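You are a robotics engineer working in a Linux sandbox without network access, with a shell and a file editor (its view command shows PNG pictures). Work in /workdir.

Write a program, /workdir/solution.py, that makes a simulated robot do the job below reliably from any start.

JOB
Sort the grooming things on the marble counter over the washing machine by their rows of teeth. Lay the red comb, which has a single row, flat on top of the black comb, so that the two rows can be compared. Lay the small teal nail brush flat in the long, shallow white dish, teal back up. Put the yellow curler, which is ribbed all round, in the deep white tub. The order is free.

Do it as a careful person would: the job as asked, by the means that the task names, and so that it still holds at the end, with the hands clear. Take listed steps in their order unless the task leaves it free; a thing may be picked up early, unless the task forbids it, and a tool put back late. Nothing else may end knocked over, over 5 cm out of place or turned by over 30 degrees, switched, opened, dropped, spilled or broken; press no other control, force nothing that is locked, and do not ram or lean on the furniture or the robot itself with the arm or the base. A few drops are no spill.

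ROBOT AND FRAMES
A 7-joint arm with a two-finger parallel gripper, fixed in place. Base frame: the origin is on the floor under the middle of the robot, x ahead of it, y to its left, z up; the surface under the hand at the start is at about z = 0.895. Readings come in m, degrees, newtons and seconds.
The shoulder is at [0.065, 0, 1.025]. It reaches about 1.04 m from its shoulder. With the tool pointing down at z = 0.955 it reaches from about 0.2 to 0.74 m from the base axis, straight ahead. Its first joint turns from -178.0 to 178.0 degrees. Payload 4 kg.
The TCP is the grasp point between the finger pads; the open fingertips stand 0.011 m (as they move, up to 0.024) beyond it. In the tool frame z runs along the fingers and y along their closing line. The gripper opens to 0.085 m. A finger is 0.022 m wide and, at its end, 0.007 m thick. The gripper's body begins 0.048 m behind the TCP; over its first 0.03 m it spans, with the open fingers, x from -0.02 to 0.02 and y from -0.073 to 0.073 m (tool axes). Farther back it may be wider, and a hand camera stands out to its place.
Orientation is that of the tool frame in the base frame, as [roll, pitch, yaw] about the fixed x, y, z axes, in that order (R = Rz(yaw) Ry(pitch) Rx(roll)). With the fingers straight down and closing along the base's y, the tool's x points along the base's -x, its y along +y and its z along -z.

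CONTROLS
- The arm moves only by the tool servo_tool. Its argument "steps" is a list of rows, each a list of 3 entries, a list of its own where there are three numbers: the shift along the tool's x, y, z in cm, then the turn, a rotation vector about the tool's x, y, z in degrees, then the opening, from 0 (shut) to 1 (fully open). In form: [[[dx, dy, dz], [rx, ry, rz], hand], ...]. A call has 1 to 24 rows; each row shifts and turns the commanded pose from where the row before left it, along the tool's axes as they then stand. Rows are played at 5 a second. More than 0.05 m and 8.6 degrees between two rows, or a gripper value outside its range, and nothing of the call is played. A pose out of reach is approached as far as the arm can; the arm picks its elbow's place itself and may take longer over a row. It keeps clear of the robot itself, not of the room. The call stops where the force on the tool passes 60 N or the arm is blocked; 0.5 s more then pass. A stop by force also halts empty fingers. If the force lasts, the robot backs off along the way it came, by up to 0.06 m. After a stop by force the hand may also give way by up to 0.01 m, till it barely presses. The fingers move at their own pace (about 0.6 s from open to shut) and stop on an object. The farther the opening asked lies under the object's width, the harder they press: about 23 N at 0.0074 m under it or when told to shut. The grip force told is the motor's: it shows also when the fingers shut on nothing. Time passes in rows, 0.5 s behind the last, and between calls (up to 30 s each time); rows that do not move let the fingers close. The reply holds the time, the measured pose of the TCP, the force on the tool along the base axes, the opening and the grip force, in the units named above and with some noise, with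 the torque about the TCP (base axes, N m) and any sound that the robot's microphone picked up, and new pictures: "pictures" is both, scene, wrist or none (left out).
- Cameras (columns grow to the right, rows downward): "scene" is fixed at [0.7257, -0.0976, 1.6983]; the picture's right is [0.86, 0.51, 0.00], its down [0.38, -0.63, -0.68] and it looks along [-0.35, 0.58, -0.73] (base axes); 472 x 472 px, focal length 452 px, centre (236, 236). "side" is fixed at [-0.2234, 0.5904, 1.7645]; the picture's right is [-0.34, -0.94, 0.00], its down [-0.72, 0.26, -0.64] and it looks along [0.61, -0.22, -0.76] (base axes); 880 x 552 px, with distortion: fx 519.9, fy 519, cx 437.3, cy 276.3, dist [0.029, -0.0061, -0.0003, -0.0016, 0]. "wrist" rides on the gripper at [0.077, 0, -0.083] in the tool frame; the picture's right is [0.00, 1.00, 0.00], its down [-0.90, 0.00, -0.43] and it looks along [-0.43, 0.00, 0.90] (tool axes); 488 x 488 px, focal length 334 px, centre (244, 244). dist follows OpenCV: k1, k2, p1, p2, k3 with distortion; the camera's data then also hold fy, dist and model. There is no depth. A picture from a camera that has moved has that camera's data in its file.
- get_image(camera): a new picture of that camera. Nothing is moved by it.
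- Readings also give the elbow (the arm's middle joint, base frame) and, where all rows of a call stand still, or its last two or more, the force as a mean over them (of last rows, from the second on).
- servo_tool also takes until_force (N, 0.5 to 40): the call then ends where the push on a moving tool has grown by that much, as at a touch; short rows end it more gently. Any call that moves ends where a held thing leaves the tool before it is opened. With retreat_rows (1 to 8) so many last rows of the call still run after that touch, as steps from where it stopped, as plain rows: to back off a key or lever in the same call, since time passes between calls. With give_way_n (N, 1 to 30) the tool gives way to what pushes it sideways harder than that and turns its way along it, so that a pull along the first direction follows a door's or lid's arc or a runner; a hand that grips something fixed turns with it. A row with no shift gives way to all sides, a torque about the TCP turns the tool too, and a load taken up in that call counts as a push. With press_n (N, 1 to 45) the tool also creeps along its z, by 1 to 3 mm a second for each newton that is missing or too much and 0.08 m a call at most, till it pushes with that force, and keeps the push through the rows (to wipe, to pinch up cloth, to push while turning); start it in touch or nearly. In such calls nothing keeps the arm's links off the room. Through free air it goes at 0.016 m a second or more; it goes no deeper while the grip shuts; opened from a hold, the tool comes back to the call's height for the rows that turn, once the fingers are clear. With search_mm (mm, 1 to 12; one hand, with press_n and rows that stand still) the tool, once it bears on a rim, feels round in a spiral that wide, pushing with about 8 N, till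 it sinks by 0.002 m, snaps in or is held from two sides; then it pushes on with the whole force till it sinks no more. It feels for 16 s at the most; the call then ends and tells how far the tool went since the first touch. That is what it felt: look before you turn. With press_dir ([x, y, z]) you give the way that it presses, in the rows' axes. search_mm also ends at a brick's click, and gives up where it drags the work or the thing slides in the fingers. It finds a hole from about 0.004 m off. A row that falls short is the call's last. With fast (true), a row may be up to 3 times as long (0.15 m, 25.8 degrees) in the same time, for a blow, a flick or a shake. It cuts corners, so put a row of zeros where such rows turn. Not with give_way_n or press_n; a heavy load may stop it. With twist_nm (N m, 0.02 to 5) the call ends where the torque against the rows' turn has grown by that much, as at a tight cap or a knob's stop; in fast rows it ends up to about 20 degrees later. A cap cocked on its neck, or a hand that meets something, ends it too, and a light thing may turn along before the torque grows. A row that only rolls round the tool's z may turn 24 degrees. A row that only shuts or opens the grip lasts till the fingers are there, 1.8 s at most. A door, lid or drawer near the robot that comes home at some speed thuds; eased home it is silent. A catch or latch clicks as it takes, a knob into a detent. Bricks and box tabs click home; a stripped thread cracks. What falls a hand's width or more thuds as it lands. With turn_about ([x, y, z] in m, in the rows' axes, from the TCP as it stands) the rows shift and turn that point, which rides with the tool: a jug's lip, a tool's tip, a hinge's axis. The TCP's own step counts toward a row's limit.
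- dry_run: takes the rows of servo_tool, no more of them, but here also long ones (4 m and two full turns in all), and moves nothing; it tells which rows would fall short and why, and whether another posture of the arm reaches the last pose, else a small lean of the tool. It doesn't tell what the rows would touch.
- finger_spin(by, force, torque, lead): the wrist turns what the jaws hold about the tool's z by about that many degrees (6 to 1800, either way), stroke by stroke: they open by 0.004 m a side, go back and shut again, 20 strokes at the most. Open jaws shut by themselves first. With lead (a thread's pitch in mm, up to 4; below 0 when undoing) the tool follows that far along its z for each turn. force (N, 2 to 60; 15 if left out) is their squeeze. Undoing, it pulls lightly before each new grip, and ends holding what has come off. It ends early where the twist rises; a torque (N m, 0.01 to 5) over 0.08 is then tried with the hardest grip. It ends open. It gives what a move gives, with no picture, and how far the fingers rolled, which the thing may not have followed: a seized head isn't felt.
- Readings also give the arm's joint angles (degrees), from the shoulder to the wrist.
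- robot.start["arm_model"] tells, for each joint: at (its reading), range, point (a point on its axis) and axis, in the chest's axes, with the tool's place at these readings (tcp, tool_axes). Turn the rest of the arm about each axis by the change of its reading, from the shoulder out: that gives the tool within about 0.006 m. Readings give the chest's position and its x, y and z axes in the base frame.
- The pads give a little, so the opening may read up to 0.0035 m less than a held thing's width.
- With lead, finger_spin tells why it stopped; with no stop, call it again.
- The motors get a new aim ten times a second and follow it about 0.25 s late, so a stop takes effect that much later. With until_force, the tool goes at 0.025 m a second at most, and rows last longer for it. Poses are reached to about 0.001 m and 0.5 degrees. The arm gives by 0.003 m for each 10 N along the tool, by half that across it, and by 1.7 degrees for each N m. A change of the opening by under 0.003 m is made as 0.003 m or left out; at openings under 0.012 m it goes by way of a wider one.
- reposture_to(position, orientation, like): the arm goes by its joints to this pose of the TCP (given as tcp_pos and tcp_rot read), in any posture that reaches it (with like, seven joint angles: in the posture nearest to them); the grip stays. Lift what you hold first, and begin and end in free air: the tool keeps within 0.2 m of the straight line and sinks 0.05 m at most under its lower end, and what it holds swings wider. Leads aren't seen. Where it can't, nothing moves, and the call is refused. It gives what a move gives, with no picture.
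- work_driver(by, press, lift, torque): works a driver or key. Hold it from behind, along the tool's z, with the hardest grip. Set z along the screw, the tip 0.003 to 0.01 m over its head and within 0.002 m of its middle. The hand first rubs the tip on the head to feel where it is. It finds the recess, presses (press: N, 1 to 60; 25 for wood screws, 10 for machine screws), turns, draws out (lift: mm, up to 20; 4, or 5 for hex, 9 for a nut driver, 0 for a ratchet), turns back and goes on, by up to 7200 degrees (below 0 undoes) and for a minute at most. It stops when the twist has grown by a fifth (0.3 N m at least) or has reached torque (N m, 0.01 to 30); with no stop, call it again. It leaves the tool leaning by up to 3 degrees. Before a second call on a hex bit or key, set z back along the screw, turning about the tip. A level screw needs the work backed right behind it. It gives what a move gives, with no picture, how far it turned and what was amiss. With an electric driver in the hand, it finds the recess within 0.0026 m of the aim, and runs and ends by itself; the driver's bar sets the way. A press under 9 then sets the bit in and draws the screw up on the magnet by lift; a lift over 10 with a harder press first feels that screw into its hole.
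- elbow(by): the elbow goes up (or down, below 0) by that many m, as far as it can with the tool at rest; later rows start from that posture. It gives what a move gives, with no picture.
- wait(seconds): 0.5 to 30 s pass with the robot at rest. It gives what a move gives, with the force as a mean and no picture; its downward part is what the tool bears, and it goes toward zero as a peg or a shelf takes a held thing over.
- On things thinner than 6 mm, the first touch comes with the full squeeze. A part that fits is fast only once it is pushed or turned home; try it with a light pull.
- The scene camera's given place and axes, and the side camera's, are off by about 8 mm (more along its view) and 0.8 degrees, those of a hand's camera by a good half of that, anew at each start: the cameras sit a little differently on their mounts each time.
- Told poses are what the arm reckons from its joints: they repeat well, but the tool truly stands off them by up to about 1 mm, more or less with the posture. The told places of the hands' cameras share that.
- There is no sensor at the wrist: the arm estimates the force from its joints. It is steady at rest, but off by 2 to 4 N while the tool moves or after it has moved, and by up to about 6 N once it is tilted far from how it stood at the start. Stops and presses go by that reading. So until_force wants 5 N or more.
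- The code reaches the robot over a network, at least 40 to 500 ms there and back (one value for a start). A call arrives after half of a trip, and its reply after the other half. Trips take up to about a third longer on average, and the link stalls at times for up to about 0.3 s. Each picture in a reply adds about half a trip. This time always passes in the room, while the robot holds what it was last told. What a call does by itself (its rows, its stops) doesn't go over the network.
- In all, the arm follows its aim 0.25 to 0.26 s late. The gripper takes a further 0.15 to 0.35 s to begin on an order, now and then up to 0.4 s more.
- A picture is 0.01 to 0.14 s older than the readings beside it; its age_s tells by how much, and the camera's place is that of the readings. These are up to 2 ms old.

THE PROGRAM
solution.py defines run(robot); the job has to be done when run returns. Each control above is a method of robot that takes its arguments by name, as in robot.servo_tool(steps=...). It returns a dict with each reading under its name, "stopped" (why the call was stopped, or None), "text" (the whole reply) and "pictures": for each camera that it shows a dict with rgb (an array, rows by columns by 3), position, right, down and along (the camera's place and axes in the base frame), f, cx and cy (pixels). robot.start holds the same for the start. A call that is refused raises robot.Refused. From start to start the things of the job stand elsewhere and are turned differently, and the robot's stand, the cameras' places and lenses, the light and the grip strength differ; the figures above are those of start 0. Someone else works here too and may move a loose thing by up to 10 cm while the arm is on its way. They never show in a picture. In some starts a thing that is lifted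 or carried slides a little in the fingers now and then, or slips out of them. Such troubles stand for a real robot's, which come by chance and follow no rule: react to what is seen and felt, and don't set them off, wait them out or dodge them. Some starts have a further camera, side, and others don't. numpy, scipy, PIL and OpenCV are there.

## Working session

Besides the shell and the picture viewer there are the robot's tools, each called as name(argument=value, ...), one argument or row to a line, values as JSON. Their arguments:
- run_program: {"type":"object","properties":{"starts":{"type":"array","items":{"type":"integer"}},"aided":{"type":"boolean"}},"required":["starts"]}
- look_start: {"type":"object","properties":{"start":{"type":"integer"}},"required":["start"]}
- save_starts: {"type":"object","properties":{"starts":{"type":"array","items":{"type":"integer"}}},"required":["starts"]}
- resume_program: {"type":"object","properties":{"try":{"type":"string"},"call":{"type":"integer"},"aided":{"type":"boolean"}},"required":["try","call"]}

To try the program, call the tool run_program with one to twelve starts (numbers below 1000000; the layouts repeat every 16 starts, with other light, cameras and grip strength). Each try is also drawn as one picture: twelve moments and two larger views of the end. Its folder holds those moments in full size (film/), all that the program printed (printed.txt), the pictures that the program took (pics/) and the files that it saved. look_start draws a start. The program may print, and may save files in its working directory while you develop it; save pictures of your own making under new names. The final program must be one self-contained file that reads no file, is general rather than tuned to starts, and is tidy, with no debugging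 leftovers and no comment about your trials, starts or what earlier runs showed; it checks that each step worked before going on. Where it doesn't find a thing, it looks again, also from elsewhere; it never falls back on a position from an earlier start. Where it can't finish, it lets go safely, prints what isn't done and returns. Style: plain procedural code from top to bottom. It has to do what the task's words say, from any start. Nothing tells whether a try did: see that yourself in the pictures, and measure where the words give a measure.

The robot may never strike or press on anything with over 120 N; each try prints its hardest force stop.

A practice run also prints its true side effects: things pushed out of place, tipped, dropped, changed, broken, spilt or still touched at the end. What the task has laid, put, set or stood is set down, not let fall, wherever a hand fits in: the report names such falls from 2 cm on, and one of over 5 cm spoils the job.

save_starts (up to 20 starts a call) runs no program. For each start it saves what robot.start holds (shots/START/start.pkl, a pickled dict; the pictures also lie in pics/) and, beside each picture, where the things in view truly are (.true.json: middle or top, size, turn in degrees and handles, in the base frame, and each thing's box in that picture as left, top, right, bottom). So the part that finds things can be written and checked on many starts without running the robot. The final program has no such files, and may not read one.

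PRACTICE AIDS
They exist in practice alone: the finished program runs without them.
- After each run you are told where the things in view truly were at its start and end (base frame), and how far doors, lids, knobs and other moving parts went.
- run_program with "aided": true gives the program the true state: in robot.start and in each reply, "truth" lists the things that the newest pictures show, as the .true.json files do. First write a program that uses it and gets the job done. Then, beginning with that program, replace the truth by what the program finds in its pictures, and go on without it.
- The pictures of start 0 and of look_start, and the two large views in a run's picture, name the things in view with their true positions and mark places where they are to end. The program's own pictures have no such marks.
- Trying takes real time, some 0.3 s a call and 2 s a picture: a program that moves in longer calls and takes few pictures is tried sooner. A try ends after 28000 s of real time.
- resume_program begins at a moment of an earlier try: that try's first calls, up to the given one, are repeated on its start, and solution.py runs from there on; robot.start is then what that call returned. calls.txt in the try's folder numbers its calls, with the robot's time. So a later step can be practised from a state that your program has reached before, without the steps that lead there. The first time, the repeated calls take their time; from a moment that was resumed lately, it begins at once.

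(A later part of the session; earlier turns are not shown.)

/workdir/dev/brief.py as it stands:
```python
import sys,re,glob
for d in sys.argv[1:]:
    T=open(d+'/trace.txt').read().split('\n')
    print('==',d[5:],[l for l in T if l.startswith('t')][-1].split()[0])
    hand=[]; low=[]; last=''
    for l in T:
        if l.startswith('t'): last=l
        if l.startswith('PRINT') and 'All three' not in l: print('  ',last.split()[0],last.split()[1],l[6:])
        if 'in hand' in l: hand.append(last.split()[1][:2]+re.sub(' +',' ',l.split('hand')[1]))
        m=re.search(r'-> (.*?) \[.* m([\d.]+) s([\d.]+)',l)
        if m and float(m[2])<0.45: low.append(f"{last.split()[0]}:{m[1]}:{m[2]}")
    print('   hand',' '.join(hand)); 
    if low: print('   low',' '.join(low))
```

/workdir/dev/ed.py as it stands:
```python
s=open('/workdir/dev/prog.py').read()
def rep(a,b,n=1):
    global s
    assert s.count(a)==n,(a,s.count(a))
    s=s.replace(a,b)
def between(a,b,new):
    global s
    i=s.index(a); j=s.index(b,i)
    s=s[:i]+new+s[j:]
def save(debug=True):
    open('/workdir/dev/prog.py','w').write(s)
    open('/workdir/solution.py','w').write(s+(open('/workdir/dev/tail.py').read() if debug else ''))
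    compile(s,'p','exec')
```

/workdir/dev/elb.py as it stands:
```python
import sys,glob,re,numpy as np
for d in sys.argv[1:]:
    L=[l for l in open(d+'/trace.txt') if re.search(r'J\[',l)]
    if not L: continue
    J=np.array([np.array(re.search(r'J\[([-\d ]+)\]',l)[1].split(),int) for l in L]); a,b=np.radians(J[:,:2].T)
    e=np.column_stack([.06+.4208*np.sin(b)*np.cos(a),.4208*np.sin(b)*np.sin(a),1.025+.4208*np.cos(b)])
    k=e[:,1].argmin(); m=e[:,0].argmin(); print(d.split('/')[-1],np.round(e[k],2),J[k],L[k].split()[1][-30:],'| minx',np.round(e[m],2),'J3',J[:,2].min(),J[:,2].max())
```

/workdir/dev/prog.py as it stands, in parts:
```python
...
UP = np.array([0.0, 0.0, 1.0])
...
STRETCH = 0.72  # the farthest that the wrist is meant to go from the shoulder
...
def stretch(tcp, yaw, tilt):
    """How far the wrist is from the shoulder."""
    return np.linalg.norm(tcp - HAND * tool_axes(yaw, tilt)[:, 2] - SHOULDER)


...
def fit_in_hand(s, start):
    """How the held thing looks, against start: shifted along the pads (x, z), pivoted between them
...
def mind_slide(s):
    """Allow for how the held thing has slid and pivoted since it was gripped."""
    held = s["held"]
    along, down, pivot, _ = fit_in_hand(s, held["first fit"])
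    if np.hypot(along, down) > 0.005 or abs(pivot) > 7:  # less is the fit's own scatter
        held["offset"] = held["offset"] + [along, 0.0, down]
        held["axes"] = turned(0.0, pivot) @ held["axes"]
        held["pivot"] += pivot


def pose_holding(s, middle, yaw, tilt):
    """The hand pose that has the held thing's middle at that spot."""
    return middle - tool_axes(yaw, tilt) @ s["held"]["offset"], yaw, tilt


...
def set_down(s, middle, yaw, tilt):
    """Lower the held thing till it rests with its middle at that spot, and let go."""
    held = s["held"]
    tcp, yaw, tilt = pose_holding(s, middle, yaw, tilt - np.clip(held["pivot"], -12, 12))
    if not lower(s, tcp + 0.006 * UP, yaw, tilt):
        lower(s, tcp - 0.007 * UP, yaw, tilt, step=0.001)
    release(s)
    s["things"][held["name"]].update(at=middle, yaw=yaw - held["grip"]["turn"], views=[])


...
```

run_program(
  starts=[64,65,66,67,68,69,70,71],
)

```text
start 64: the program ran to its end; ended at 232 s after 89 calls; force stops 0; side effects: none; picture: runs/017_start64/film.png
truly, at the start (base frame, m): comb middle [0.35, 0.389, 0.897], turned 120.0 degrees; comb middle [0.546, 0.252, 0.897], turned 12.0 degrees; bench nail brush middle [0.239, 0.488, 0.911], turned 125.0 degrees; wax disc dish top [0.181, 0.639, 0.899], turned -45.0 degrees; hair curler middle [0.38, 0.26, 0.925], turned -91.0 degrees; white plastic tub top [0.689, 0.499, 0.899], turned -45.0 degrees; door thumb turn middle [0.195, -0.253, 1.007], turned to -0.0 degrees (shut 0.0, open 90.0); door lever middle [0.206, -0.318, 1.1], turned to -0.0 degrees (shut 0.0, open 35.0)
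truly, at the end (base frame, m): comb middle [0.549, 0.253, 0.901], turned 13.0 degrees; comb middle [0.546, 0.252, 0.897], turned 12.0 degrees; bench nail brush middle [0.202, 0.624, 0.915], turned -45.0 degrees; wax disc dish top [0.181, 0.639, 0.899], turned -45.0 degrees; hair curler middle [0.679, 0.487, 0.929], turned -45.0 degrees; white plastic tub top [0.689, 0.499, 0.899], turned -45.0 degrees; cotton wool ball middle [0.39, 0.424, 0.902]; washing machine programme dial middle [0.34, 0.19, 0.757], turned to 0.0 degrees (shut 0.0, open 270.0); white plastic tub middle [0.689, 0.499, 0.934], turned -45.0 degrees
truly, parts that move: door thumb turn turns from 0 (shut) to 90 (open) degrees: -0 at the start, -0 to -0 on the way, -0 at the end; door lever turns from 0 (shut) to 35 (open) degrees: -0 at the start, -0 to -0 on the way, -0 at the end; washing machine programme dial turns from 0 (shut) to 270 (open) degrees: 0 at the start, 0 to 0 on the way, 0 at the end; right woven basket lid turns from 0 (shut) to 92 (open) degrees: -0 at the start, -0 to -0 on the way, -0 at the end; towel radiator return valve turns from 0 (shut) to 180 (open) degrees: 180 at the start, 180 to 180 on the way, 180 at the end; washing machine half load key slides from 0 (shut) to 4 (open) mm: -0 at the start, -0 to -0 on the way, -0 at the end; washing machine door turns from 0 (shut) to 125 (open) degrees: 0 at the start, 0 to 0 on the way, 0 at the end
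All three things are in their places.

start 65: the program ran to its end; ended at 220 s after 83 calls; force stops 0; side effects: none; picture: runs/017_start65/film.png
truly, at the start (base frame, m): comb middle [0.361, 0.349, 0.897], turned -103.0 degrees; comb middle [0.533, 0.327, 0.897], turned -101.0 degrees; bench nail brush middle [0.246, 0.441, 0.911], turned 70.0 degrees; wax disc dish top [0.199, 0.621, 0.899], turned -45.0 degrees; hair curler middle [0.436, 0.265, 0.925], turned -37.0 degrees; white plastic tub top [0.707, 0.481, 0.899], turned -45.0 degrees; wax disc dish middle [0.199, 0.621, 0.901], turned -45.0 degrees; washing machine half load key middle [0.139, 0.396, 0.768], slid to -0.0 (shut 0.0, open 0.004)
truly, at the end (base frame, m): comb middle [0.534, 0.326, 0.901], turned -101.0 degrees; comb middle [0.533, 0.327, 0.897], turned -101.0 degrees; bench nail brush middle [0.22, 0.607, 0.915], turned -44.0 degrees; wax disc dish top [0.199, 0.621, 0.899], turned -45.0 degrees; hair curler middle [0.697, 0.47, 0.929], turned 9.0 degrees; white plastic tub top [0.707, 0.481, 0.899], turned -45.0 degrees; cotton wool ball middle [0.355, 0.459, 0.902]; white plastic tub middle [0.707, 0.481, 0.934], turned -45.0 degrees
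truly, parts that move: washing machine half load key slides from 0 (shut) to 4 (open) mm: -0 at the start, -0 to -0 on the way, -0 at the end; washing machine programme dial turns from 0 (shut) to 270 (open) degrees: 0 at the start, 0 to 0 on the way, 0 at the end; right woven basket lid turns from 0 (shut) to 92 (open) degrees: -0 at the start, -0 to -0 on the way, -0 at the end; towel radiator return valve turns from 0 (shut) to 180 (open) degrees: 180 at the start, 180 to 180 on the way, 180 at the end; washing machine door turns from 0 (shut) to 125 (open) degrees: 0 at the start, 0 to 0 on the way, 0 at the end
All three things are in their places.

start 66: the program ran to its end; ended at 210 s after 94 calls; force stops 0; side effects: none; picture: runs/017_start66/film.png
truly, at the start (base frame, m): comb middle [0.179, 0.295, 0.897], turned 105.0 degrees; comb middle [0.424, 0.317, 0.897], turned -12.0 degrees; bench nail brush middle [0.213, 0.407, 0.911], turned -75.0 degrees; wax disc dish top [0.112, 0.566, 0.899], turned -45.0 degrees; hair curler middle [0.365, 0.233, 0.925], turned 83.0 degrees; white plastic tub top [0.62, 0.427, 0.899], turned -45.0 degrees; cotton wool ball middle [0.284, 0.388, 0.902]; washing machine programme dial middle [0.234, 0.155, 0.757], turned to 0.0 degrees (shut 0.0, open 270.0)
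truly, at the end (base frame, m): comb middle [0.425, 0.317, 0.901], turned -12.0 degrees; comb middle [0.424, 0.317, 0.897], turned -12.0 degrees; bench nail brush middle [0.124, 0.556, 0.915], turned -45.0 degrees; wax disc dish top [0.112, 0.566, 0.899], turned -45.0 degrees; hair curler middle [0.612, 0.419, 0.929], turned 70.0 degrees; white plastic tub top [0.62, 0.427, 0.899], turned -45.0 degrees; cotton wool ball middle [0.284, 0.388, 0.902]; white plastic tub middle [0.62, 0.427, 0.934], turned -45.0 degrees; hair curler middle [0.648, 0.455, 0.929], turned -45.0 degrees; towel radiator return valve middle [0.602, 0.588, 1.3], turned to 180.0 degrees (shut 0.0, open 180.0); manicure case middle [0.715, 0.508, 0.971], turned -45.0 degrees; light blue cleaning cloth middle [0.365, 0.675, 1.171], its own corners [[0.34, 0.683, 1.155], [0.415, 0.624, 1.157], [0.457, 0.688, 1.155], [0.278, 0.767, 1.158]], 41% lying open; washing machine programme dial middle [0.234, 0.155, 0.757], turned to 0.0 degrees (shut 0.0, open 270.0)
truly, parts that move: washing machine programme dial turns from 0 (shut) to 270 (open) degrees: 0 at the start, 0 to 0 on the way, 0 at the end; right woven basket lid turns from 0 (shut) to 92 (open) degrees: -0 at the start, -0 to -0 on the way, -0 at the end; towel radiator return valve turns from 0 (shut) to 180 (open) degrees: 180 at the start, 180 to 180 on the way, 180 at the end; towel radiator supply valve turns from 0 (shut) to 180 (open) degrees: 0 at the start, 0 to 0 on the way, 0 at the end; washing machine door turns from 0 (shut) to 125 (open) degrees: 0 at the start, 0 to 0 on the way, 0 at the end
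All three things are in their places.

start 67: the program ran to its end; ended at 393 s after 149 calls; force stops 0; side effects: none; picture: runs/017_start67/film.png
truly, at the start (base frame, m): comb middle [0.311, 0.433, 0.897], turned 58.0 degrees; comb middle [0.458, 0.382, 0.897], turned -62.0 degrees; bench nail brush middle [0.178, 0.447, 0.911], turned -81.0 degrees; wax disc dish top [0.218, 0.673, 0.899], turned -45.0 degrees; hair curler middle [0.423, 0.255, 0.925], turned -1.0 degrees; white plastic tub top [0.725, 0.533, 0.899], turned -45.0 degrees; cotton wool ball middle [0.39, 0.494, 0.902]; washing machine programme dial middle [0.34, 0.261, 0.757], turned to 0.0 degrees (shut 0.0, open 270.0); washing machine half load key middle [0.175, 0.432, 0.768], slid to -0.0 (shut 0.0, open 0.004)
truly, at the end (base frame, m): comb middle [0.459, 0.383, 0.901], turned -62.0 degrees; comb middle [0.458, 0.382, 0.897], turned -62.0 degrees; bench nail brush middle [0.232, 0.655, 0.915], turned 136.0 degrees; wax disc dish top [0.218, 0.673, 0.899], turned -45.0 degrees; hair curler middle [0.714, 0.524, 0.929], turned 45.0 degrees; white plastic tub top [0.725, 0.533, 0.899], turned -45.0 degrees; cotton wool ball middle [0.39, 0.494, 0.902]
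truly, parts that move: washing machine programme dial turns from 0 (shut) to 270 (open) degrees: 0 at the start, 0 to 0 on the way, 0 at the end; washing machine half load key slides from 0 (shut) to 4 (open) mm: -0 at the start, -0 to -0 on the way, -0 at the end; towel radiator return valve turns from 0 (shut) to 180 (open) degrees: 180 at the start, 180 to 180 on the way, 180 at the end; right woven basket lid turns from 0 (shut) to 92 (open) degrees: -0 at the start, -0 to -0 on the way, -0 at the end; washing machine door turns from 0 (shut) to 125 (open) degrees: 0 at the start, 0 to 0 on the way, 0 at the end
Setback: the red comb slipped out of the fingers
Setback: the red comb slipped out of the fingers
All three things are in their places.

start 68: the program ran to its end; ended at 240 s after 96 calls; force stops 0; side effects: none; picture: runs/017_start68/film.png
truly, at the start (base frame, m): comb middle [0.229, 0.286, 0.897], turned 138.0 degrees; comb middle [0.483, 0.34, 0.897], turned 22.0 degrees; bench nail brush middle [0.204, 0.48, 0.911], turned -17.0 degrees; wax disc dish top [0.13, 0.619, 0.899], turned -45.0 degrees; hair curler middle [0.34, 0.265, 0.925], turned 71.0 degrees; white plastic tub top [0.638, 0.479, 0.899], turned -45.0 degrees; cotton wool ball middle [0.32, 0.423, 0.902]; light blue cleaning cloth middle [0.401, 0.71, 1.171], its own corners [[0.376, 0.718, 1.155], [0.451, 0.659, 1.157], [0.493, 0.723, 1.155], [0.313, 0.802, 1.158]], 41% lying open; right woven basket lid middle [0.41, 0.733, 1.15], turned to -0.0 degrees (shut 0.0, open 92.0); white plastic tub middle [0.638, 0.479, 0.934], turned -45.0 degrees; towel radiator return valve middle [0.637, 0.623, 1.3], turned to 180.0 degrees (shut 0.0, open 180.0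)
truly, at the end (base frame, m): comb middle [0.483, 0.339, 0.901], turned 22.0 degrees; comb middle [0.482, 0.34, 0.897], turned 22.0 degrees; bench nail brush middle [0.149, 0.603, 0.915], turned -44.0 degrees; wax disc dish top [0.13, 0.619, 0.899], turned -45.0 degrees; hair curler middle [0.627, 0.468, 0.929], turned 106.0 degrees; white plastic tub top [0.638, 0.479, 0.899], turned -45.0 degrees; cotton wool ball middle [0.32, 0.423, 0.902]; white plastic tub middle [0.638, 0.479, 0.934], turned -45.0 degrees; hair curler middle [0.666, 0.508, 0.929], turned -45.0 degrees; washing machine programme dial middle [0.269, 0.19, 0.757], turned to 0.0 degrees (shut 0.0, open 270.0)
truly, parts that move: right woven basket lid turns from 0 (shut) to 92 (open) degrees: -0 at the start, -0 to -0 on the way, -0 at the end; towel radiator return valve turns from 0 (shut) to 180 (open) degrees: 180 at the start, 180 to 180 on the way, 180 at the end; washing machine programme dial turns from 0 (shut) to 270 (open) degrees: 0 at the start, 0 to 0 on the way, 0 at the end; washing machine door turns from 0 (shut) to 125 (open) degrees: 0 at the start, 0 to 0 on the way, 0 at the end
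All three things are in their places.

start 69: the program ran to its end; ended at 414 s after 170 calls; force stops 0; side effects: none; picture: runs/017_start69/film.png
truly, at the start (base frame, m): comb middle [0.345, 0.194, 0.897], turned -159.0 degrees; comb middle [0.499, 0.189, 0.897], turned -110.0 degrees; bench nail brush middle [0.111, 0.432, 0.911], turned 159.0 degrees; wax disc dish top [0.227, 0.552, 0.899], turned 155.0 degrees; hair curler middle [0.291, 0.393, 0.925], turned -43.0 degrees; white plastic tub top [0.668, 0.449, 0.899], turned -45.0 degrees; washing machine programme dial middle [0.269, 0.19, 0.757], turned to 0.0 degrees (shut 0.0, open 270.0); cotton wool ball middle [0.319, 0.424, 0.902]
truly, at the end (base frame, m): comb middle [0.5, 0.19, 0.901], turned -110.0 degrees; comb middle [0.499, 0.189, 0.897], turned -110.0 degrees; bench nail brush middle [0.23, 0.551, 0.915], turned -26.0 degrees; wax disc dish top [0.227, 0.552, 0.899], turned 155.0 degrees; hair curler middle [0.648, 0.426, 0.929], turned -61.0 degrees; white plastic tub top [0.668, 0.449, 0.899], turned -45.0 degrees; cotton wool ball middle [0.319, 0.424, 0.902]; washing machine programme dial middle [0.269, 0.19, 0.757], turned to 0.0 degrees (shut 0.0, open 270.0); white plastic tub middle [0.668, 0.449, 0.934], turned -45.0 degrees; hair curler middle [0.696, 0.478, 0.929], turned -45.0 degrees
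truly, parts that move: washing machine programme dial turns from 0 (shut) to 270 (open) degrees: 0 at the start, 0 to 0 on the way, 0 at the end; right woven basket lid turns from 0 (shut) to 92 (open) degrees: -0 at the start, -0 to -0 on the way, -0 at the end; towel radiator return valve turns from 0 (shut) to 180 (open) degrees: 180 at the start, 180 to 180 on the way, 180 at the end; washing machine half load key slides from 0 (shut) to 4 (open) mm: -0 at the start, -0 to -0 on the way, -0 at the end; washing machine door turns from 0 (shut) to 125 (open) degrees: 0 at the start, 0 to 0 on the way, 0 at the end; dotted shoe rack clear flap turns from 0 (shut) to 170 (open) degrees: -0 at the start, -0 to -0 on the way, -0 at the end
Setback: the arm fell short of its aim
Setback: the arm fell short of its aim
Setback: the red comb slipped out of the fingers
All three things are in their places.

start 70: the program ran to its end; ended at 228 s after 101 calls; force stops 0; side effects: none; picture: runs/017_start70/film.png
truly, at the start (base frame, m): comb middle [0.342, 0.244, 0.897], turned -53.0 degrees; comb middle [0.559, 0.297, 0.897], turned -69.0 degrees; bench nail brush middle [0.182, 0.431, 0.911], turned -31.0 degrees; wax disc dish top [0.238, 0.521, 0.899], turned 151.0 degrees; hair curler middle [0.44, 0.13, 0.925], turned -103.0 degrees; door lever middle [0.171, -0.283, 1.1], turned to -0.0 degrees (shut 0.0, open 35.0); door thumb turn middle [0.16, -0.218, 1.007], turned to -0.0 degrees (shut 0.0, open 90.0)
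truly, at the end (base frame, m): comb middle [0.56, 0.298, 0.901], turned -69.0 degrees; comb middle [0.559, 0.297, 0.897], turned -69.0 degrees; bench nail brush middle [0.239, 0.521, 0.915], turned -29.0 degrees; wax disc dish top [0.238, 0.521, 0.899], turned 151.0 degrees; hair curler middle [0.718, 0.395, 0.929], turned 13.0 degrees; cotton wool ball middle [0.355, 0.459, 0.902]; white plastic tub middle [0.727, 0.405, 0.934], turned -45.0 degrees; washing machine programme dial middle [0.304, 0.225, 0.757], turned to 0.0 degrees (shut 0.0, open 270.0); wax disc dish middle [0.238, 0.521, 0.901], turned 151.0 degrees; hair curler middle [0.756, 0.434, 0.929], turned -45.0 degrees
truly, parts that move: door lever turns from 0 (shut) to 35 (open) degrees: -0 at the start, -0 to -0 on the way, -0 at the end; door thumb turn turns from 0 (shut) to 90 (open) degrees: -0 at the start, -0 to -0 on the way, -0 at the end; washing machine programme dial turns from 0 (shut) to 270 (open) degrees: 0 at the start, 0 to 0 on the way, 0 at the end; right woven basket lid turns from 0 (shut) to 92 (open) degrees: -0 at the start, -0 to -0 on the way, -0 at the end; towel radiator return valve turns from 0 (shut) to 180 (open) degrees: 180 at the start, 180 to 180 on the way, 180 at the end; towel radiator supply valve turns from 0 (shut) to 180 (open) degrees: 0 at the start, 0 to 0 on the way, 0 at the end; dotted shoe rack clear flap turns from 0 (shut) to 170 (open) degrees: -0 at the start, -0 to -0 on the way, -0 at the end; washing machine door turns from 0 (shut) to 125 (open) degrees: 0 at the start, 0 to 0 on the way, 0 at the end
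All three things are in their places.

start 71: the program ran to its end; ended at 283 s after 124 calls; force stops 0; side effects: none; picture: runs/017_start71/film.png
truly, at the start (base frame, m): comb middle [0.368, 0.36, 0.897], turned 33.0 degrees; comb middle [0.44, 0.285, 0.897], turned -143.0 degrees; bench nail brush middle [0.236, 0.397, 0.911], turned 103.0 degrees; wax disc dish top [0.27, 0.528, 0.899], turned 135.0 degrees; hair curler middle [0.52, 0.192, 0.925], turned 1.0 degrees; white plastic tub top [0.728, 0.46, 0.899], turned -45.0 degrees; cotton wool ball middle [0.355, 0.459, 0.902]; wax disc dish middle [0.27, 0.528, 0.901], turned 135.0 degrees; washing machine programme dial middle [0.304, 0.225, 0.757], turned to 0.0 degrees (shut 0.0, open 270.0)
truly, at the end (base frame, m): comb middle [0.441, 0.284, 0.901], turned -143.0 degrees; comb middle [0.44, 0.285, 0.897], turned -143.0 degrees; bench nail brush middle [0.268, 0.529, 0.915], turned 136.0 degrees; wax disc dish top [0.27, 0.528, 0.899], turned 135.0 degrees; hair curler middle [0.719, 0.449, 0.929], turned 51.0 degrees; white plastic tub top [0.728, 0.46, 0.899], turned -45.0 degrees; cotton wool ball middle [0.355, 0.459, 0.902]; wax disc dish middle [0.27, 0.528, 0.901], turned 135.0 degrees; washing machine programme dial middle [0.304, 0.225, 0.757], turned to 0.0 degrees (shut 0.0, open 270.0); light blue cleaning cloth middle [0.436, 0.746, 1.171], its own corners [[0.411, 0.754, 1.155], [0.486, 0.695, 1.157], [0.528, 0.758, 1.155], [0.348, 0.837, 1.158]], 41% lying open; white plastic tub middle [0.728, 0.46, 0.934], turned -45.0 degrees
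truly, parts that move: washing machine programme dial turns from 0 (shut) to 270 (open) degrees: 0 at the start, 0 to 0 on the way, 0 at the end; right woven basket lid turns from 0 (shut) to 92 (open) degrees: -0 at the start, -0 to -0 on the way, -0 at the end; towel radiator return valve turns from 0 (shut) to 180 (open) degrees: 180 at the start, 180 to 180 on the way, 180 at the end; dotted shoe rack clear flap turns from 0 (shut) to 170 (open) degrees: -0 at the start, -0 to -0 on the way, -0 at the end; washing machine door turns from 0 (shut) to 125 (open) degrees: 0 at the start, 0 to 0 on the way, 0 at the end
Setback: the red comb slipped out of the fingers
All three things are in their places.
```

```bash
cd /workdir; python3 dev/brief.py runs/017_start*; python3 dev/elb.py runs/017_start*; grep -B7 -A3 "PRINT Setback: the arm" runs/017_start69/trace.txt | cut -c1-190 | sed 's/  */ /g'; grep -h elbow runs/017*/trace.txt | cut -c1-150
```

```text
== 017_start64 t232
   hand cu [ 1.8 -1.5 -0.4] cu [-2.8 -0.3 -4.9] cu [-1.4 0.5 -1.2] br [-0.5 2.3 0.8] br [ 2.2 -0.2 -2.6] co [-0.9 -0.5 0.6] co [1.8 0.1 0.3]
== 017_start65 t220
   hand cu [ 2.2 -1.1 -0.1] cu [ 0. 0.6 -0.7] cu [-1.9 0.9 -0.9] br [-1.4 2. 0.7] br [ 2.3 -1.1 -2. ] co [ 1.7 -0.9 -0. ] co [ 1. -0.5 -0.2]
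== 017_start66 t210
   hand cu [ 1.3 -0.7 0.1] cu [ 0.2 -0.6 -1.1] cu [-4.3 2.8 -2.6] br [-2.6 0.7 3.4] br [ 3.1 0.2 -2.6] co [-0.6 -0.6 0.6] co [ 0.1 0.2 -0.3]
== 017_start67 t393
   t172 comb_job>carry Setback: the red comb slipped out of the fingers
   t252 comb_job>carry Setback: the red comb slipped out of the fingers
   hand cu [ 2.5 -3. 0.3] cu [-1.5 3. -0.8] cu [-2.2 3.7 -0.6] br [-1. -0.3 2.3] br [ 2.1 -1. -0.5] co [-0.5 -1.2 0.5] co [-0.5 1.5 2.8] co [-0.3 1.6 3.5] co [-1.1 -2.2 -3.5]
== 017_start68 t239
   hand cu [0.2 0.5 3. ] cu [-0.6 0.2 -0.6] cu [-2.9 0.8 -6. ] br [-0.8 1.2 1.6] br [ 1.2 0.7 -3.8] co [ 2.5 -0.2 -1. ] co [ 0.8 -0.7 0.1]
== 017_start69 t414
   t93 curler_job>set_down>release>rise Setback: the arm fell short of its aim
   t96 let_go>release>rise Setback: the arm fell short of its aim
   t254 comb_job>carry Setback: the red comb slipped out of the fingers
   hand cu [ -4.5 -0.6 -11.1] cu [ 6.5 0.1 11.3] cu [-1.5 0.4 -2.9] br [0.3 0. 0.3] br [-2.4 -0.1 -0.1] co [ 0.6 -0.2 0.4] co [1.2 0. 0.4] co [ 2.2 -0.2 -2.1]
   low t301:black comb:0.42
== 017_start70 t228
   hand cu [ 2. -1.4 2.4] cu [-1.2 1.4 -1. ] cu [-2.4 0.1 -3.6] br [0. 0. 0.6] br [ 1.1 -0.8 0.3] co [-0.2 -1.6 1.3] co [ 0.9 1.1 -0.6]
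== 017_start71 t283
   t159 comb_job>carry Setback: the red comb slipped out of the fingers
   hand cu [ 5.9 -3.8 3.9] cu [-1.8 0.6 -0.2] cu [-4.9 2.4 -0.3] br [-0.6 1.2 2.9] br [ 0.1 0.3 -2.4] co [-0.6 0.7 -0.2] co [-0.7 1.2 -0.6] co [ 0.1 -0.9 0.8]
   low t26:black comb:0.40 t192:black comb:0.42
017_start64 [0.07 0.02 1.45] [ 48   3  -8 107  26  57 -67] urler_job>take>close_in>travel | minx [0.07 0.02 1.45] J3 -30 25
017_start65 [0.14 0.04 1.44] [27 12  0 46  0 94  0] survey>travel | minx [0.09 0.11 1.43] J3 -32 28
017_start66 [0.08 0.   1.45] [  3   3 -30 104  -5  62  29] urler_job>take>close_in>travel | minx [0.08 0.   1.45] J3 -45 24
017_start67 [0.07 0.02 1.45] [ 50   3  -5 111  38  50 -76] urler_job>take>close_in>travel | minx [0.07 0.02 1.45] J3 -57 25
017_start68 [0.08 0.01 1.45] [ 24   3 -30 105  15  61 -49] urler_job>take>close_in>travel | minx [0.08 0.01 1.45] J3 -44 26
017_start69 [0.08 0.01 1.45] [ 17   3 -19 109   1  68 -13] comb_job>take>close_in>travel | minx [0.03 0.23 1.37] J3 -60 27
017_start70 [0.07 0.   1.45] [ 10   1 -20 108  18  55 -48] urler_job>take>close_in>travel | minx [0.07 0.   1.45] J3 -33 24
017_start71 [0.3  0.01 1.37] [  2  35 -42  94  37  22 -15] curler_job>carry | minx [0.09 0.11 1.43] J3 -57 25
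 -> purple curler [0.7011 0.4793] yaw0.0 roll0 m0.53 s1.00 0.0s
 -> in hand [-1.5 0.4 -2.9]
t83 curler_job n2 [0.6553 0.4318 1.0442] rel9 tilt19 gap0.0367 J[ 30 52 -18 30 12 81 6] F[-0.2, -1.4, 0.2] 
t87 curler_job>set_down>lower n17 [0.6576 0.4354 0.9703] rel9 tilt9 gap0.0367 J[ 35 69 -11 2 10 99 9] F[-0.3, 0.2, 0.7] 
t90 curler_job>set_down>lower n18 [0.6573 0.4354 0.9643] rel9 tilt9 gap0.0367 J[ 35 70 -7 2 5 100 9] F[-1.0, 0.1, 1.9] stopped in row 13: the force on the tool changed by as much 
t92 curler_job>set_down>release>set_gap n3 [0.6573 0.4354 0.9642] rel9 tilt9 gap0.0456 J[ 35 70 -7 2 5 100 9] F[-1.2, 0.2, 0.7] 
t93 curler_job>set_down>release>rise n8 [0.6559 0.4345 0.9757] rel9 tilt9 gap0.0456 J[ 35 69 -4 2 2 100 9] F[0.7, 0.2, -0.5] 
PRINT Setback: the arm fell short of its aim
t95 let_go>release>set_gap n3 [0.656 0.4345 0.9758] rel9 tilt9 gap0.0537 J[ 35 69 -4 2 2 100 9] F[0.5, 0.2, -0.5] 
t96 let_go>release>rise n8 [0.6545 0.4329 0.9873] rel9 tilt10 gap0.0537 J[ 35 68 -4 2 2 101 9] F[-1.5, -0.3, -0.5] 
PRINT Setback: the arm fell short of its aim
t103 survey>travel n25 [0.3427 0.283 1.1804] rel100 tilt-0 gap0.0537 J[ 23 15 -31 67 8 100 93] F[0.9, -0.8, -0.7] 
t108 survey>travel n7 [0.374 0.2465 1.1802] rel115 tilt0 gap0.0853 J[ 39 12 2 68 -1 100 116] F[-0.9, -1.1, 0.5] PIC13 
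t114 survey>travel n19 [0.1445 0.4731 1.31 ] rel15 tilt20 gap0.0853 J[ 76 16 0 41 -6 104 17] F[-0.8, 0.4, -1.9] PIC14 
    elbow [0.198, 0.0749, 1.415] -> [0.173, 0.092, 1.4201] dt1.6 dtcp0.0008 J[31 22 -29 82 13 61 -6] 
    elbow [0.239, 0.0649, 1.4001] -> [0.225, 0.078, 1.4039] dt1.4 dtcp0.0004 J[22 27 -32 65 14 91 69] 
    elbow [0.1699, 0.0131, 1.4311] -> [0.1699, 0.0131, 1.4311] dt0.9 dtcp0.0004 J[10 16 -29 106 5 47 14] 
    elbow [0.181, 0.061, 1.4229] -> [0.16, 0.071, 1.4269] dt1.4 dtcp0.0006 J[30 19 -37 91 12 74 30] 
    elbow [0.2181, 0.077, 1.4069] -> [0.1997, 0.0862, 1.4121] dt1.5 dtcp0.0001 J[28 25 -39 73 15 87 12] 
    elbow [0.1891, 0.054, 1.4219] -> [0.1599, 0.0729, 1.4269] dt1.8 dtcp0.0002 J[25 20 -36 71 11 92 49] 
    elbow [0.162, 0.048, 1.4301] -> [0.1339, 0.056, 1.4351] dt2.2 dtcp0.0004 J[29 16 -49 46 30 96 -28] 
    elbow [0.2171, 0.0809, 1.4071] -> [0.192, 0.1029, 1.4111] dt1.7 dtcp0.0001 J[29 25 -26 67 11 90 -7] 
    elbow [0.2051, 0.0551, 1.4162] -> [0.1899, 0.0629, 1.42] dt1.5 dtcp0.0005 J[24 22 -44 84 18 68 -12] 
    elbow [0.1671, 0.0469, 1.4289] -> [0.142, 0.0529, 1.4341] dt1.8 dtcp0.0001 J[28 17 -52 46 32 97 -28] 
    elbow [0.231, 0.008, 1.4091] -> [0.231, 0.008, 1.4091] dt1.0 dtcp0.0003 J[5 24 -23 86 10 72 41] 
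    elbow [0.224, 0.0031, 1.412] -> [0.2048, 0.0409, 1.4179] dt1.8 dtcp0.0001 J[3 23 -27 85 11 75 54] 
    elbow [0.1958, 0.0281, 1.422] -> [0.1689, 0.059, 1.4269] dt1.6 dtcp0.0002 J[14 20 -31 103 36 48 -67] 
    elbow [0.2982, 0.039, 1.3691] -> [0.287, 0.0549, 1.3752] dt1.3 dtcp0.0003 J[11 36 -29 78 15 48 6] 
    elbow [0.2449, 0.0709, 1.396] -> [0.2171, 0.1021, 1.4021] dt1.6 dtcp0.0006 J[23 28 -22 71 8 61 7] 
    elbow [0.297, 0.0031, 1.3718] -> [0.2718, 0.0378, 1.3869] dt1.9 dtcp0.0010 J[2 35 -42 94 37 22 -15] 
    elbow [0.2451, 0.0829, 1.3938] -> [0.2309, 0.0911, 1.3979] dt1.5 dtcp0.0003 J[26 29 -38 81 18 76 45] 
    elbow [0.2479, 0.0768, 1.393] -> [0.184, 0.1191, 1.4091] dt2.0 dtcp0.0004 J[24 29 -41 80 19 78 85] 
    elbow [0.1631, 0.0441, 1.4299] -> [0.139, 0.0511, 1.4351] dt1.5 dtcp0.0002 J[27 16 -52 47 31 96 -29] 
```

```bash
cd /workdir/dev; python3 - <<'E'
from ed import *
rep('''    along, down, pivot, _ = fit_in_hand(s, held["first fit"])
    if np.hypot(along, down) > 0.005 or abs(pivot) > 7:  # less is the fit's own scatter
''','''    change = fit_in_hand(s, held["first fit"])
    along, down, pivot, _ = change
    if all(np.hypot(*x[:2]) > 0.005 or abs(x[2]) > 7  # less is the fit's own scatter
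           for x in (change, change + held["first fit"])):
''')
rep('''    tcp, yaw, tilt = pose_holding(s, middle, yaw, tilt - np.clip(held["pivot"], -12, 12))
''','''    level = tilt - np.clip(held["pivot"], -12, 12)
    if stretch(*pose_holding(s, middle + 0.08 * UP, yaw, level)) < STRETCH + 0.005:
        tilt = level
    tcp = pose_holding(s, middle, yaw, tilt)[0]
''')
save()
E
```

```text
(no output)
```

run_program(
  starts=[72,73,74,75,76,77,78,79],
)

```text
start 72: the program ran to its end; ended at 301 s after 125 calls; force stops 0; side effects: none; picture: runs/018_start72/film.png
truly, at the start (base frame, m): comb middle [0.33, 0.335, 0.897], turned 179.0 degrees; comb middle [0.616, 0.344, 0.897], turned -19.0 degrees; bench nail brush middle [0.271, 0.496, 0.911], turned 130.0 degrees; wax disc dish top [0.243, 0.648, 0.899], turned -45.0 degrees; hair curler middle [0.452, 0.24, 0.925], turned -1.0 degrees; white plastic tub top [0.751, 0.508, 0.899], turned -45.0 degrees; cotton wool ball middle [0.39, 0.494, 0.902]
truly, at the end (base frame, m): comb middle [0.615, 0.344, 0.901], turned -19.0 degrees; comb middle [0.616, 0.344, 0.897], turned -19.0 degrees; bench nail brush middle [0.244, 0.646, 0.915], turned -45.0 degrees; wax disc dish top [0.243, 0.648, 0.899], turned -45.0 degrees; hair curler middle [0.739, 0.496, 0.929], turned 51.0 degrees; white plastic tub top [0.751, 0.508, 0.899], turned -45.0 degrees; cotton wool ball middle [0.39, 0.494, 0.902]; washing machine programme dial middle [0.34, 0.261, 0.757], turned to 0.0 degrees (shut 0.0, open 270.0); wax disc dish middle [0.243, 0.648, 0.901], turned -45.0 degrees
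truly, parts that move: washing machine programme dial turns from 0 (shut) to 270 (open) degrees: 0 at the start, 0 to 0 on the way, 0 at the end; towel radiator return valve turns from 0 (shut) to 180 (open) degrees: 180 at the start, 180 to 180 on the way, 180 at the end; right woven basket lid turns from 0 (shut) to 92 (open) degrees: -0 at the start, -0 to -0 on the way, -0 at the end; washing machine half load key slides from 0 (shut) to 4 (open) mm: -0 at the start, -0 to -0 on the way, -0 at the end; washing machine power key slides from 0 (shut) to 4 (open) mm: -0 at the start, -0 to -0 on the way, -0 at the end; washing machine door turns from 0 (shut) to 125 (open) degrees: 0 at the start, 0 to 0 on the way, 0 at the end; dotted shoe rack clear flap turns from 0 (shut) to 170 (open) degrees: -0 at the start, -0 to -0 on the way, -0 at the end
Setback: the curler slipped out of the fingers
All three things are in their places.

start 73: the program ran to its end; ended at 225 s after 88 calls; force stops 0; side effects: none; picture: runs/018_start73/film.png
truly, at the start (base frame, m): comb middle [0.279, 0.389, 0.897], turned -120.0 degrees; comb middle [0.564, 0.37, 0.897], turned 115.0 degrees; bench nail brush middle [0.225, 0.552, 0.911], turned 122.0 degrees; wax disc dish top [0.32, 0.626, 0.899], turned -50.0 degrees; hair curler middle [0.477, 0.466, 0.925], turned -145.0 degrees; washing machine programme dial middle [0.34, 0.261, 0.757], turned to 0.0 degrees (shut 0.0, open 270.0)
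truly, at the end (base frame, m): comb middle [0.562, 0.37, 0.901], turned 115.0 degrees; comb middle [0.564, 0.37, 0.897], turned 115.0 degrees; bench nail brush middle [0.33, 0.608, 0.915], turned 132.0 degrees; wax disc dish top [0.32, 0.626, 0.899], turned -50.0 degrees; hair curler middle [0.747, 0.491, 0.929], turned -172.0 degrees; cotton wool ball middle [0.39, 0.494, 0.902]; washing machine programme dial middle [0.34, 0.261, 0.757], turned to 0.0 degrees (shut 0.0, open 270.0)
truly, parts that move: washing machine programme dial turns from 0 (shut) to 270 (open) degrees: 0 at the start, 0 to 0 on the way, 0 at the end; right woven basket lid turns from 0 (shut) to 92 (open) degrees: -0 at the start, -0 to -0 on the way, -0 at the end; towel radiator return valve turns from 0 (shut) to 180 (open) degrees: 180 at the start, 180 to 180 on the way, 180 at the end; towel radiator supply valve turns from 0 (shut) to 180 (open) degrees: 0 at the start, 0 to 0 on the way, 0 at the end; washing machine door turns from 0 (shut) to 125 (open) degrees: 0 at the start, 0 to 0 on the way, 0 at the end
All three things are in their places.

start 74: the program ran to its end; ended at 297 s after 124 calls; force stops 0; side effects: none; picture: runs/018_start74/film.png
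truly, at the start (base frame, m): comb middle [0.358, 0.28, 0.897], turned 45.0 degrees; comb middle [0.497, 0.308, 0.897], turned -34.0 degrees; bench nail brush middle [0.144, 0.45, 0.911], turned 164.0 degrees; wax disc dish top [0.233, 0.542, 0.899], turned -49.0 degrees; hair curler middle [0.444, 0.243, 0.925], turned -144.0 degrees; white plastic tub top [0.686, 0.431, 0.899], turned -45.0 degrees; wax disc dish middle [0.233, 0.542, 0.901], turned -49.0 degrees; cotton wool ball middle [0.32, 0.423, 0.902]
truly, at the end (base frame, m): comb middle [0.497, 0.309, 0.901], turned -34.0 degrees; comb middle [0.497, 0.308, 0.897], turned -34.0 degrees; bench nail brush middle [0.23, 0.542, 0.915], turned 130.0 degrees; wax disc dish top [0.233, 0.542, 0.899], turned -49.0 degrees; hair curler middle [0.678, 0.421, 0.929], turned -131.0 degrees; white plastic tub top [0.687, 0.433, 0.899], turned -45.0 degrees; cotton wool ball middle [0.32, 0.423, 0.902]; wax disc dish middle [0.233, 0.542, 0.901], turned -49.0 degrees; white plastic tub middle [0.687, 0.433, 0.934], turned -45.0 degrees; light blue cleaning cloth middle [0.401, 0.71, 1.171], its own corners [[0.376, 0.718, 1.155], [0.451, 0.659, 1.157], [0.493, 0.723, 1.155], [0.313, 0.802, 1.158]], 41% lying open; washing machine programme dial middle [0.269, 0.19, 0.757], turned to 0.0 degrees (shut 0.0, open 270.0); right woven basket lid middle [0.41, 0.733, 1.15], turned to -0.0 degrees (shut 0.0, open 92.0); hair curler middle [0.715, 0.461, 0.929], turned -45.0 degrees; towel radiator return valve middle [0.637, 0.623, 1.3], turned to 180.0 degrees (shut 0.0, open 180.0)
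truly, parts that move: washing machine programme dial turns from 0 (shut) to 270 (open) degrees: 0 at the start, 0 to 0 on the way, 0 at the end; right woven basket lid turns from 0 (shut) to 92 (open) degrees: -0 at the start, -0 to -0 on the way, -0 at the end; towel radiator return valve turns from 0 (shut) to 180 (open) degrees: 180 at the start, 180 to 180 on the way, 180 at the end; washing machine door turns from 0 (shut) to 125 (open) degrees: 0 at the start, 0 to 0 on the way, 0 at the end; dotted shoe rack clear flap turns from 0 (shut) to 170 (open) degrees: -0 at the start, -0 to -0 on the way, -0 at the end
Setback: the red comb slipped out of the fingers
All three things are in their places.

start 75: the program ran to its end; ended at 233 s after 94 calls; force stops 0; side effects: none; picture: runs/018_start75/film.png
truly, at the start (base frame, m): comb middle [0.371, 0.19, 0.897], turned 138.0 degrees; comb middle [0.475, 0.372, 0.897], turned -11.0 degrees; bench nail brush middle [0.206, 0.39, 0.911], turned 152.0 degrees; wax disc dish top [0.291, 0.502, 0.899], turned -133.0 degrees; hair curler middle [0.398, 0.253, 0.925], turned -34.0 degrees; cotton wool ball middle [0.355, 0.459, 0.902]; washing machine programme dial middle [0.304, 0.225, 0.757], turned to 0.0 degrees (shut 0.0, open 270.0); wax disc dish middle [0.291, 0.502, 0.901], turned -133.0 degrees
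truly, at the end (base frame, m): comb middle [0.477, 0.373, 0.901], turned -11.0 degrees; comb middle [0.475, 0.373, 0.897], turned -11.0 degrees; bench nail brush middle [0.275, 0.489, 0.915], turned 47.0 degrees; wax disc dish top [0.291, 0.502, 0.899], turned -133.0 degrees; hair curler middle [0.711, 0.385, 0.929], turned -47.0 degrees; cotton wool ball middle [0.355, 0.459, 0.902]; wax disc dish middle [0.291, 0.502, 0.901], turned -133.0 degrees; white plastic tub middle [0.719, 0.397, 0.934], turned -45.0 degrees; washing machine programme dial middle [0.304, 0.225, 0.757], turned to 0.0 degrees (shut 0.0, open 270.0); hair curler middle [0.747, 0.425, 0.929], turned -45.0 degrees
truly, parts that move: washing machine programme dial turns from 0 (shut) to 270 (open) degrees: 0 at the start, 0 to 0 on the way, 0 at the end; right woven basket lid turns from 0 (shut) to 92 (open) degrees: -0 at the start, -0 to -0 on the way, -0 at the end; towel radiator return valve turns from 0 (shut) to 180 (open) degrees: 180 at the start, 180 to 180 on the way, 180 at the end; towel radiator supply valve turns from 0 (shut) to 180 (open) degrees: 0 at the start, 0 to 0 on the way, 0 at the end; dotted shoe rack clear flap turns from 0 (shut) to 170 (open) degrees: -0 at the start, -0 to -0 on the way, -0 at the end; washing machine half load key slides from 0 (shut) to 4 (open) mm: -0 at the start, -0 to -0 on the way, -0 at the end; washing machine power key slides from 0 (shut) to 4 (open) mm: -0 at the start, -0 to -0 on the way, -0 at the end; washing machine soap drawer slides from 0 (shut) to 150 (open) mm: 0 at the start, 0 to 0 on the way, 0 at the end
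All three things are in their places.

start 76: the program ran to its end; ended at 203 s after 88 calls; force stops 0; side effects: none; picture: runs/018_start76/film.png
truly, at the start (base frame, m): comb middle [0.317, 0.335, 0.897], turned -45.0 degrees; comb middle [0.422, 0.363, 0.897], turned -4.0 degrees; bench nail brush middle [0.161, 0.448, 0.911], turned 159.0 degrees; wax disc dish top [0.235, 0.556, 0.899], turned 136.0 degrees; hair curler middle [0.293, 0.266, 0.925], turned -163.0 degrees; white plastic tub top [0.725, 0.463, 0.899], turned -45.0 degrees; cotton wool ball middle [0.355, 0.459, 0.902]; wax disc dish middle [0.235, 0.556, 0.901], turned 136.0 degrees; washing machine programme dial middle [0.304, 0.225, 0.757], turned to 0.0 degrees (shut 0.0, open 270.0)
truly, at the end (base frame, m): comb middle [0.421, 0.364, 0.901], turned -5.0 degrees; comb middle [0.422, 0.363, 0.897], turned -4.0 degrees; bench nail brush middle [0.23, 0.552, 0.915], turned 136.0 degrees; wax disc dish top [0.235, 0.556, 0.899], turned 136.0 degrees; hair curler middle [0.715, 0.454, 0.929], turned -106.0 degrees; white plastic tub top [0.725, 0.463, 0.899], turned -45.0 degrees; cotton wool ball middle [0.355, 0.459, 0.902]; white plastic tub middle [0.725, 0.463, 0.934], turned -45.0 degrees; wax disc dish middle [0.235, 0.556, 0.901], turned 136.0 degrees
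truly, parts that move: washing machine programme dial turns from 0 (shut) to 270 (open) degrees: 0 at the start, 0 to 0 on the way, 0 at the end; right woven basket lid turns from 0 (shut) to 92 (open) degrees: -0 at the start, -0 to -0 on the way, -0 at the end; towel radiator return valve turns from 0 (shut) to 180 (open) degrees: 180 at the start, 180 to 180 on the way, 180 at the end; washing machine door turns from 0 (shut) to 125 (open) degrees: 0 at the start, 0 to 0 on the way, 0 at the end
All three things are in their places.

start 77: the program ran to its end; ended at 267 s after 130 calls; force stops 0; side effects: none; picture: runs/018_start77/film.png
truly, at the start (base frame, m): comb middle [0.431, 0.098, 0.897], turned -48.0 degrees; comb middle [0.537, 0.221, 0.897], turned 47.0 degrees; bench nail brush middle [0.204, 0.313, 0.911], turned 177.0 degrees; wax disc dish top [0.227, 0.53, 0.899], turned 168.0 degrees; hair curler middle [0.339, 0.285, 0.925], turned -115.0 degrees; white plastic tub top [0.666, 0.344, 0.899], turned -45.0 degrees; cotton wool ball middle [0.319, 0.424, 0.902]; white plastic tub middle [0.666, 0.344, 0.934], turned -45.0 degrees; washing machine programme dial middle [0.269, 0.19, 0.757], turned to 0.0 degrees (shut 0.0, open 270.0); wax disc dish middle [0.227, 0.53, 0.901], turned 168.0 degrees; hair curler middle [0.694, 0.372, 0.929], turned -45.0 degrees
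truly, at the end (base frame, m): comb middle [0.537, 0.219, 0.901], turned 46.0 degrees; comb middle [0.537, 0.221, 0.897], turned 46.0 degrees; bench nail brush middle [0.23, 0.529, 0.915], turned -11.0 degrees; wax disc dish top [0.227, 0.53, 0.899], turned 168.0 degrees; hair curler middle [0.656, 0.33, 0.929], turned -63.0 degrees; white plastic tub top [0.666, 0.344, 0.899], turned -45.0 degrees; cotton wool ball middle [0.319, 0.424, 0.902]; white plastic tub middle [0.666, 0.344, 0.934], turned -45.0 degrees; hair curler middle [0.694, 0.372, 0.929], turned -45.0 degrees; manicure case middle [0.761, 0.425, 0.971], turned -45.0 degrees; washing machine programme dial middle [0.269, 0.19, 0.757], turned to 0.0 degrees (shut 0.0, open 270.0); wax disc dish middle [0.227, 0.53, 0.901], turned 168.0 degrees
truly, parts that move: washing machine programme dial turns from 0 (shut) to 270 (open) degrees: 0 at the start, 0 to 0 on the way, 0 at the end; right woven basket lid turns from 0 (shut) to 92 (open) degrees: -0 at the start, -0 to -0 on the way, -0 at the end; towel radiator return valve turns from 0 (shut) to 180 (open) degrees: 180 at the start, 180 to 180 on the way, 180 at the end; towel radiator supply valve turns from 0 (shut) to 180 (open) degrees: 0 at the start, 0 to 0 on the way, 0 at the end; washing machine half load key slides from 0 (shut) to 4 (open) mm: -0 at the start, -0 to -0 on the way, -0 at the end; washing machine power key slides from 0 (shut) to 4 (open) mm: -0 at the start, -0 to -0 on the way, -0 at the end; dotted shoe rack clear flap turns from 0 (shut) to 170 (open) degrees: -0 at the start, -0 to -0 on the way, -0 at the end; washing machine soap drawer slides from 0 (shut) to 150 (open) mm: 0 at the start, 0 to 0 on the way, 0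 at the end
All three things are in their places.

start 78: the program ran to its end; ended at 253 s after 97 calls; force stops 0; side effects: none; picture: runs/018_start78/film.png
truly, at the start (base frame, m): comb middle [0.287, 0.319, 0.897], turned -160.0 degrees; comb middle [0.559, 0.358, 0.897], turned 44.0 degrees; bench nail brush middle [0.156, 0.413, 0.911], turned -143.0 degrees; wax disc dish top [0.148, 0.672, 0.899], turned -45.0 degrees; hair curler middle [0.446, 0.361, 0.925], turned 84.0 degrees; white plastic tub top [0.655, 0.532, 0.899], turned -45.0 degrees; cotton wool ball middle [0.355, 0.459, 0.902]; wax disc dish middle [0.148, 0.672, 0.901], turned -45.0 degrees
truly, at the end (base frame, m): comb middle [0.555, 0.356, 0.901], turned 44.0 degrees; comb middle [0.559, 0.358, 0.897], turned 44.0 degrees; bench nail brush middle [0.165, 0.655, 0.915], turned -46.0 degrees; wax disc dish top [0.148, 0.672, 0.899], turned -45.0 degrees; hair curler middle [0.644, 0.522, 0.929], turned 111.0 degrees; white plastic tub top [0.656, 0.532, 0.899], turned -45.0 degrees; cotton wool ball middle [0.355, 0.459, 0.902]; washing machine programme dial middle [0.304, 0.225, 0.757], turned to 0.0 degrees (shut 0.0, open 270.0); white plastic tub middle [0.656, 0.532, 0.934], turned -45.0 degrees
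truly, parts that move: washing machine programme dial turns from 0 (shut) to 270 (open) degrees: 0 at the start, 0 to 0 on the way, 0 at the end; right woven basket lid turns from 0 (shut) to 92 (open) degrees: -0 at the start, -0 to -0 on the way, -0 at the end; towel radiator return valve turns from 0 (shut) to 180 (open) degrees: 180 at the start, 180 to 180 on the way, 180 at the end; washing machine door turns from 0 (shut) to 125 (open) degrees: 0 at the start, 0 to 0 on the way, 0 at the end
All three things are in their places.

start 79: the program ran to its end; ended at 226 s after 87 calls; force stops 0; side effects: none; picture: runs/018_start79/film.png
truly, at the start (base frame, m): comb middle [0.264, 0.275, 0.897], turned -70.0 degrees; comb middle [0.53, 0.25, 0.897], turned -140.0 degrees; bench nail brush middle [0.092, 0.425, 0.911], turned -62.0 degrees; wax disc dish top [0.218, 0.512, 0.899], turned -41.0 degrees; hair curler middle [0.405, 0.238, 0.925], turned -168.0 degrees; white plastic tub top [0.693, 0.371, 0.899], turned -45.0 degrees; wax disc dish middle [0.218, 0.512, 0.901], turned -41.0 degrees; cotton wool ball middle [0.319, 0.424, 0.902]; washing machine power key middle [0.076, 0.389, 0.768], slid to -0.0 (shut 0.0, open 0.004); washing machine half load key middle [0.104, 0.361, 0.768], slid to -0.0 (shut 0.0, open 0.004); washing machine soap drawer middle [0.016, 0.55, 0.777], slid to 0.0 (shut 0.0, open 0.15)
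truly, at the end (base frame, m): comb middle [0.53, 0.251, 0.901], turned -140.0 degrees; comb middle [0.53, 0.251, 0.897], turned -140.0 degrees; bench nail brush middle [0.22, 0.513, 0.915], turned -40.0 degrees; wax disc dish top [0.218, 0.512, 0.899], turned -41.0 degrees; hair curler middle [0.683, 0.358, 0.929], turned -152.0 degrees; white plastic tub top [0.693, 0.371, 0.899], turned -45.0 degrees; cotton wool ball middle [0.319, 0.424, 0.902]; white plastic tub middle [0.693, 0.371, 0.934], turned -45.0 degrees; hair curler middle [0.721, 0.399, 0.929], turned -45.0 degrees; wax disc dish middle [0.218, 0.512, 0.901], turned -41.0 degrees; washing machine programme dial middle [0.269, 0.19, 0.757], turned to 0.0 degrees (shut 0.0, open 270.0)
truly, parts that move: washing machine power key slides from 0 (shut) to 4 (open) mm: -0 at the start, -0 to -0 on the way, -0 at the end; washing machine half load key slides from 0 (shut) to 4 (open) mm: -0 at the start, -0 to -0 on the way, -0 at the end; washing machine soap drawer slides from 0 (shut) to 150 (open) mm: 0 at the start, 0 to 0 on the way, 0 at the end; washing machine programme dial turns from 0 (shut) to 270 (open) degrees: 0 at the start, 0 to 0 on the way, 0 at the end; right woven basket lid turns from 0 (shut) to 92 (open) degrees: -0 at the start, -0 to -0 on the way, -0 at the end; towel radiator return valve turns from 0 (shut) to 180 (open) degrees: 180 at the start, 180 to 180 on the way, 180 at the end; dotted shoe rack clear flap turns from 0 (shut) to 170 (open) degrees: -0 at the start, -0 to -0 on the way, -0 at the end; washing machine door turns from 0 (shut) to 125 (open) degrees: 0 at the start, 0 to 0 on the way, 0 at the end
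All three things are in their places.
```

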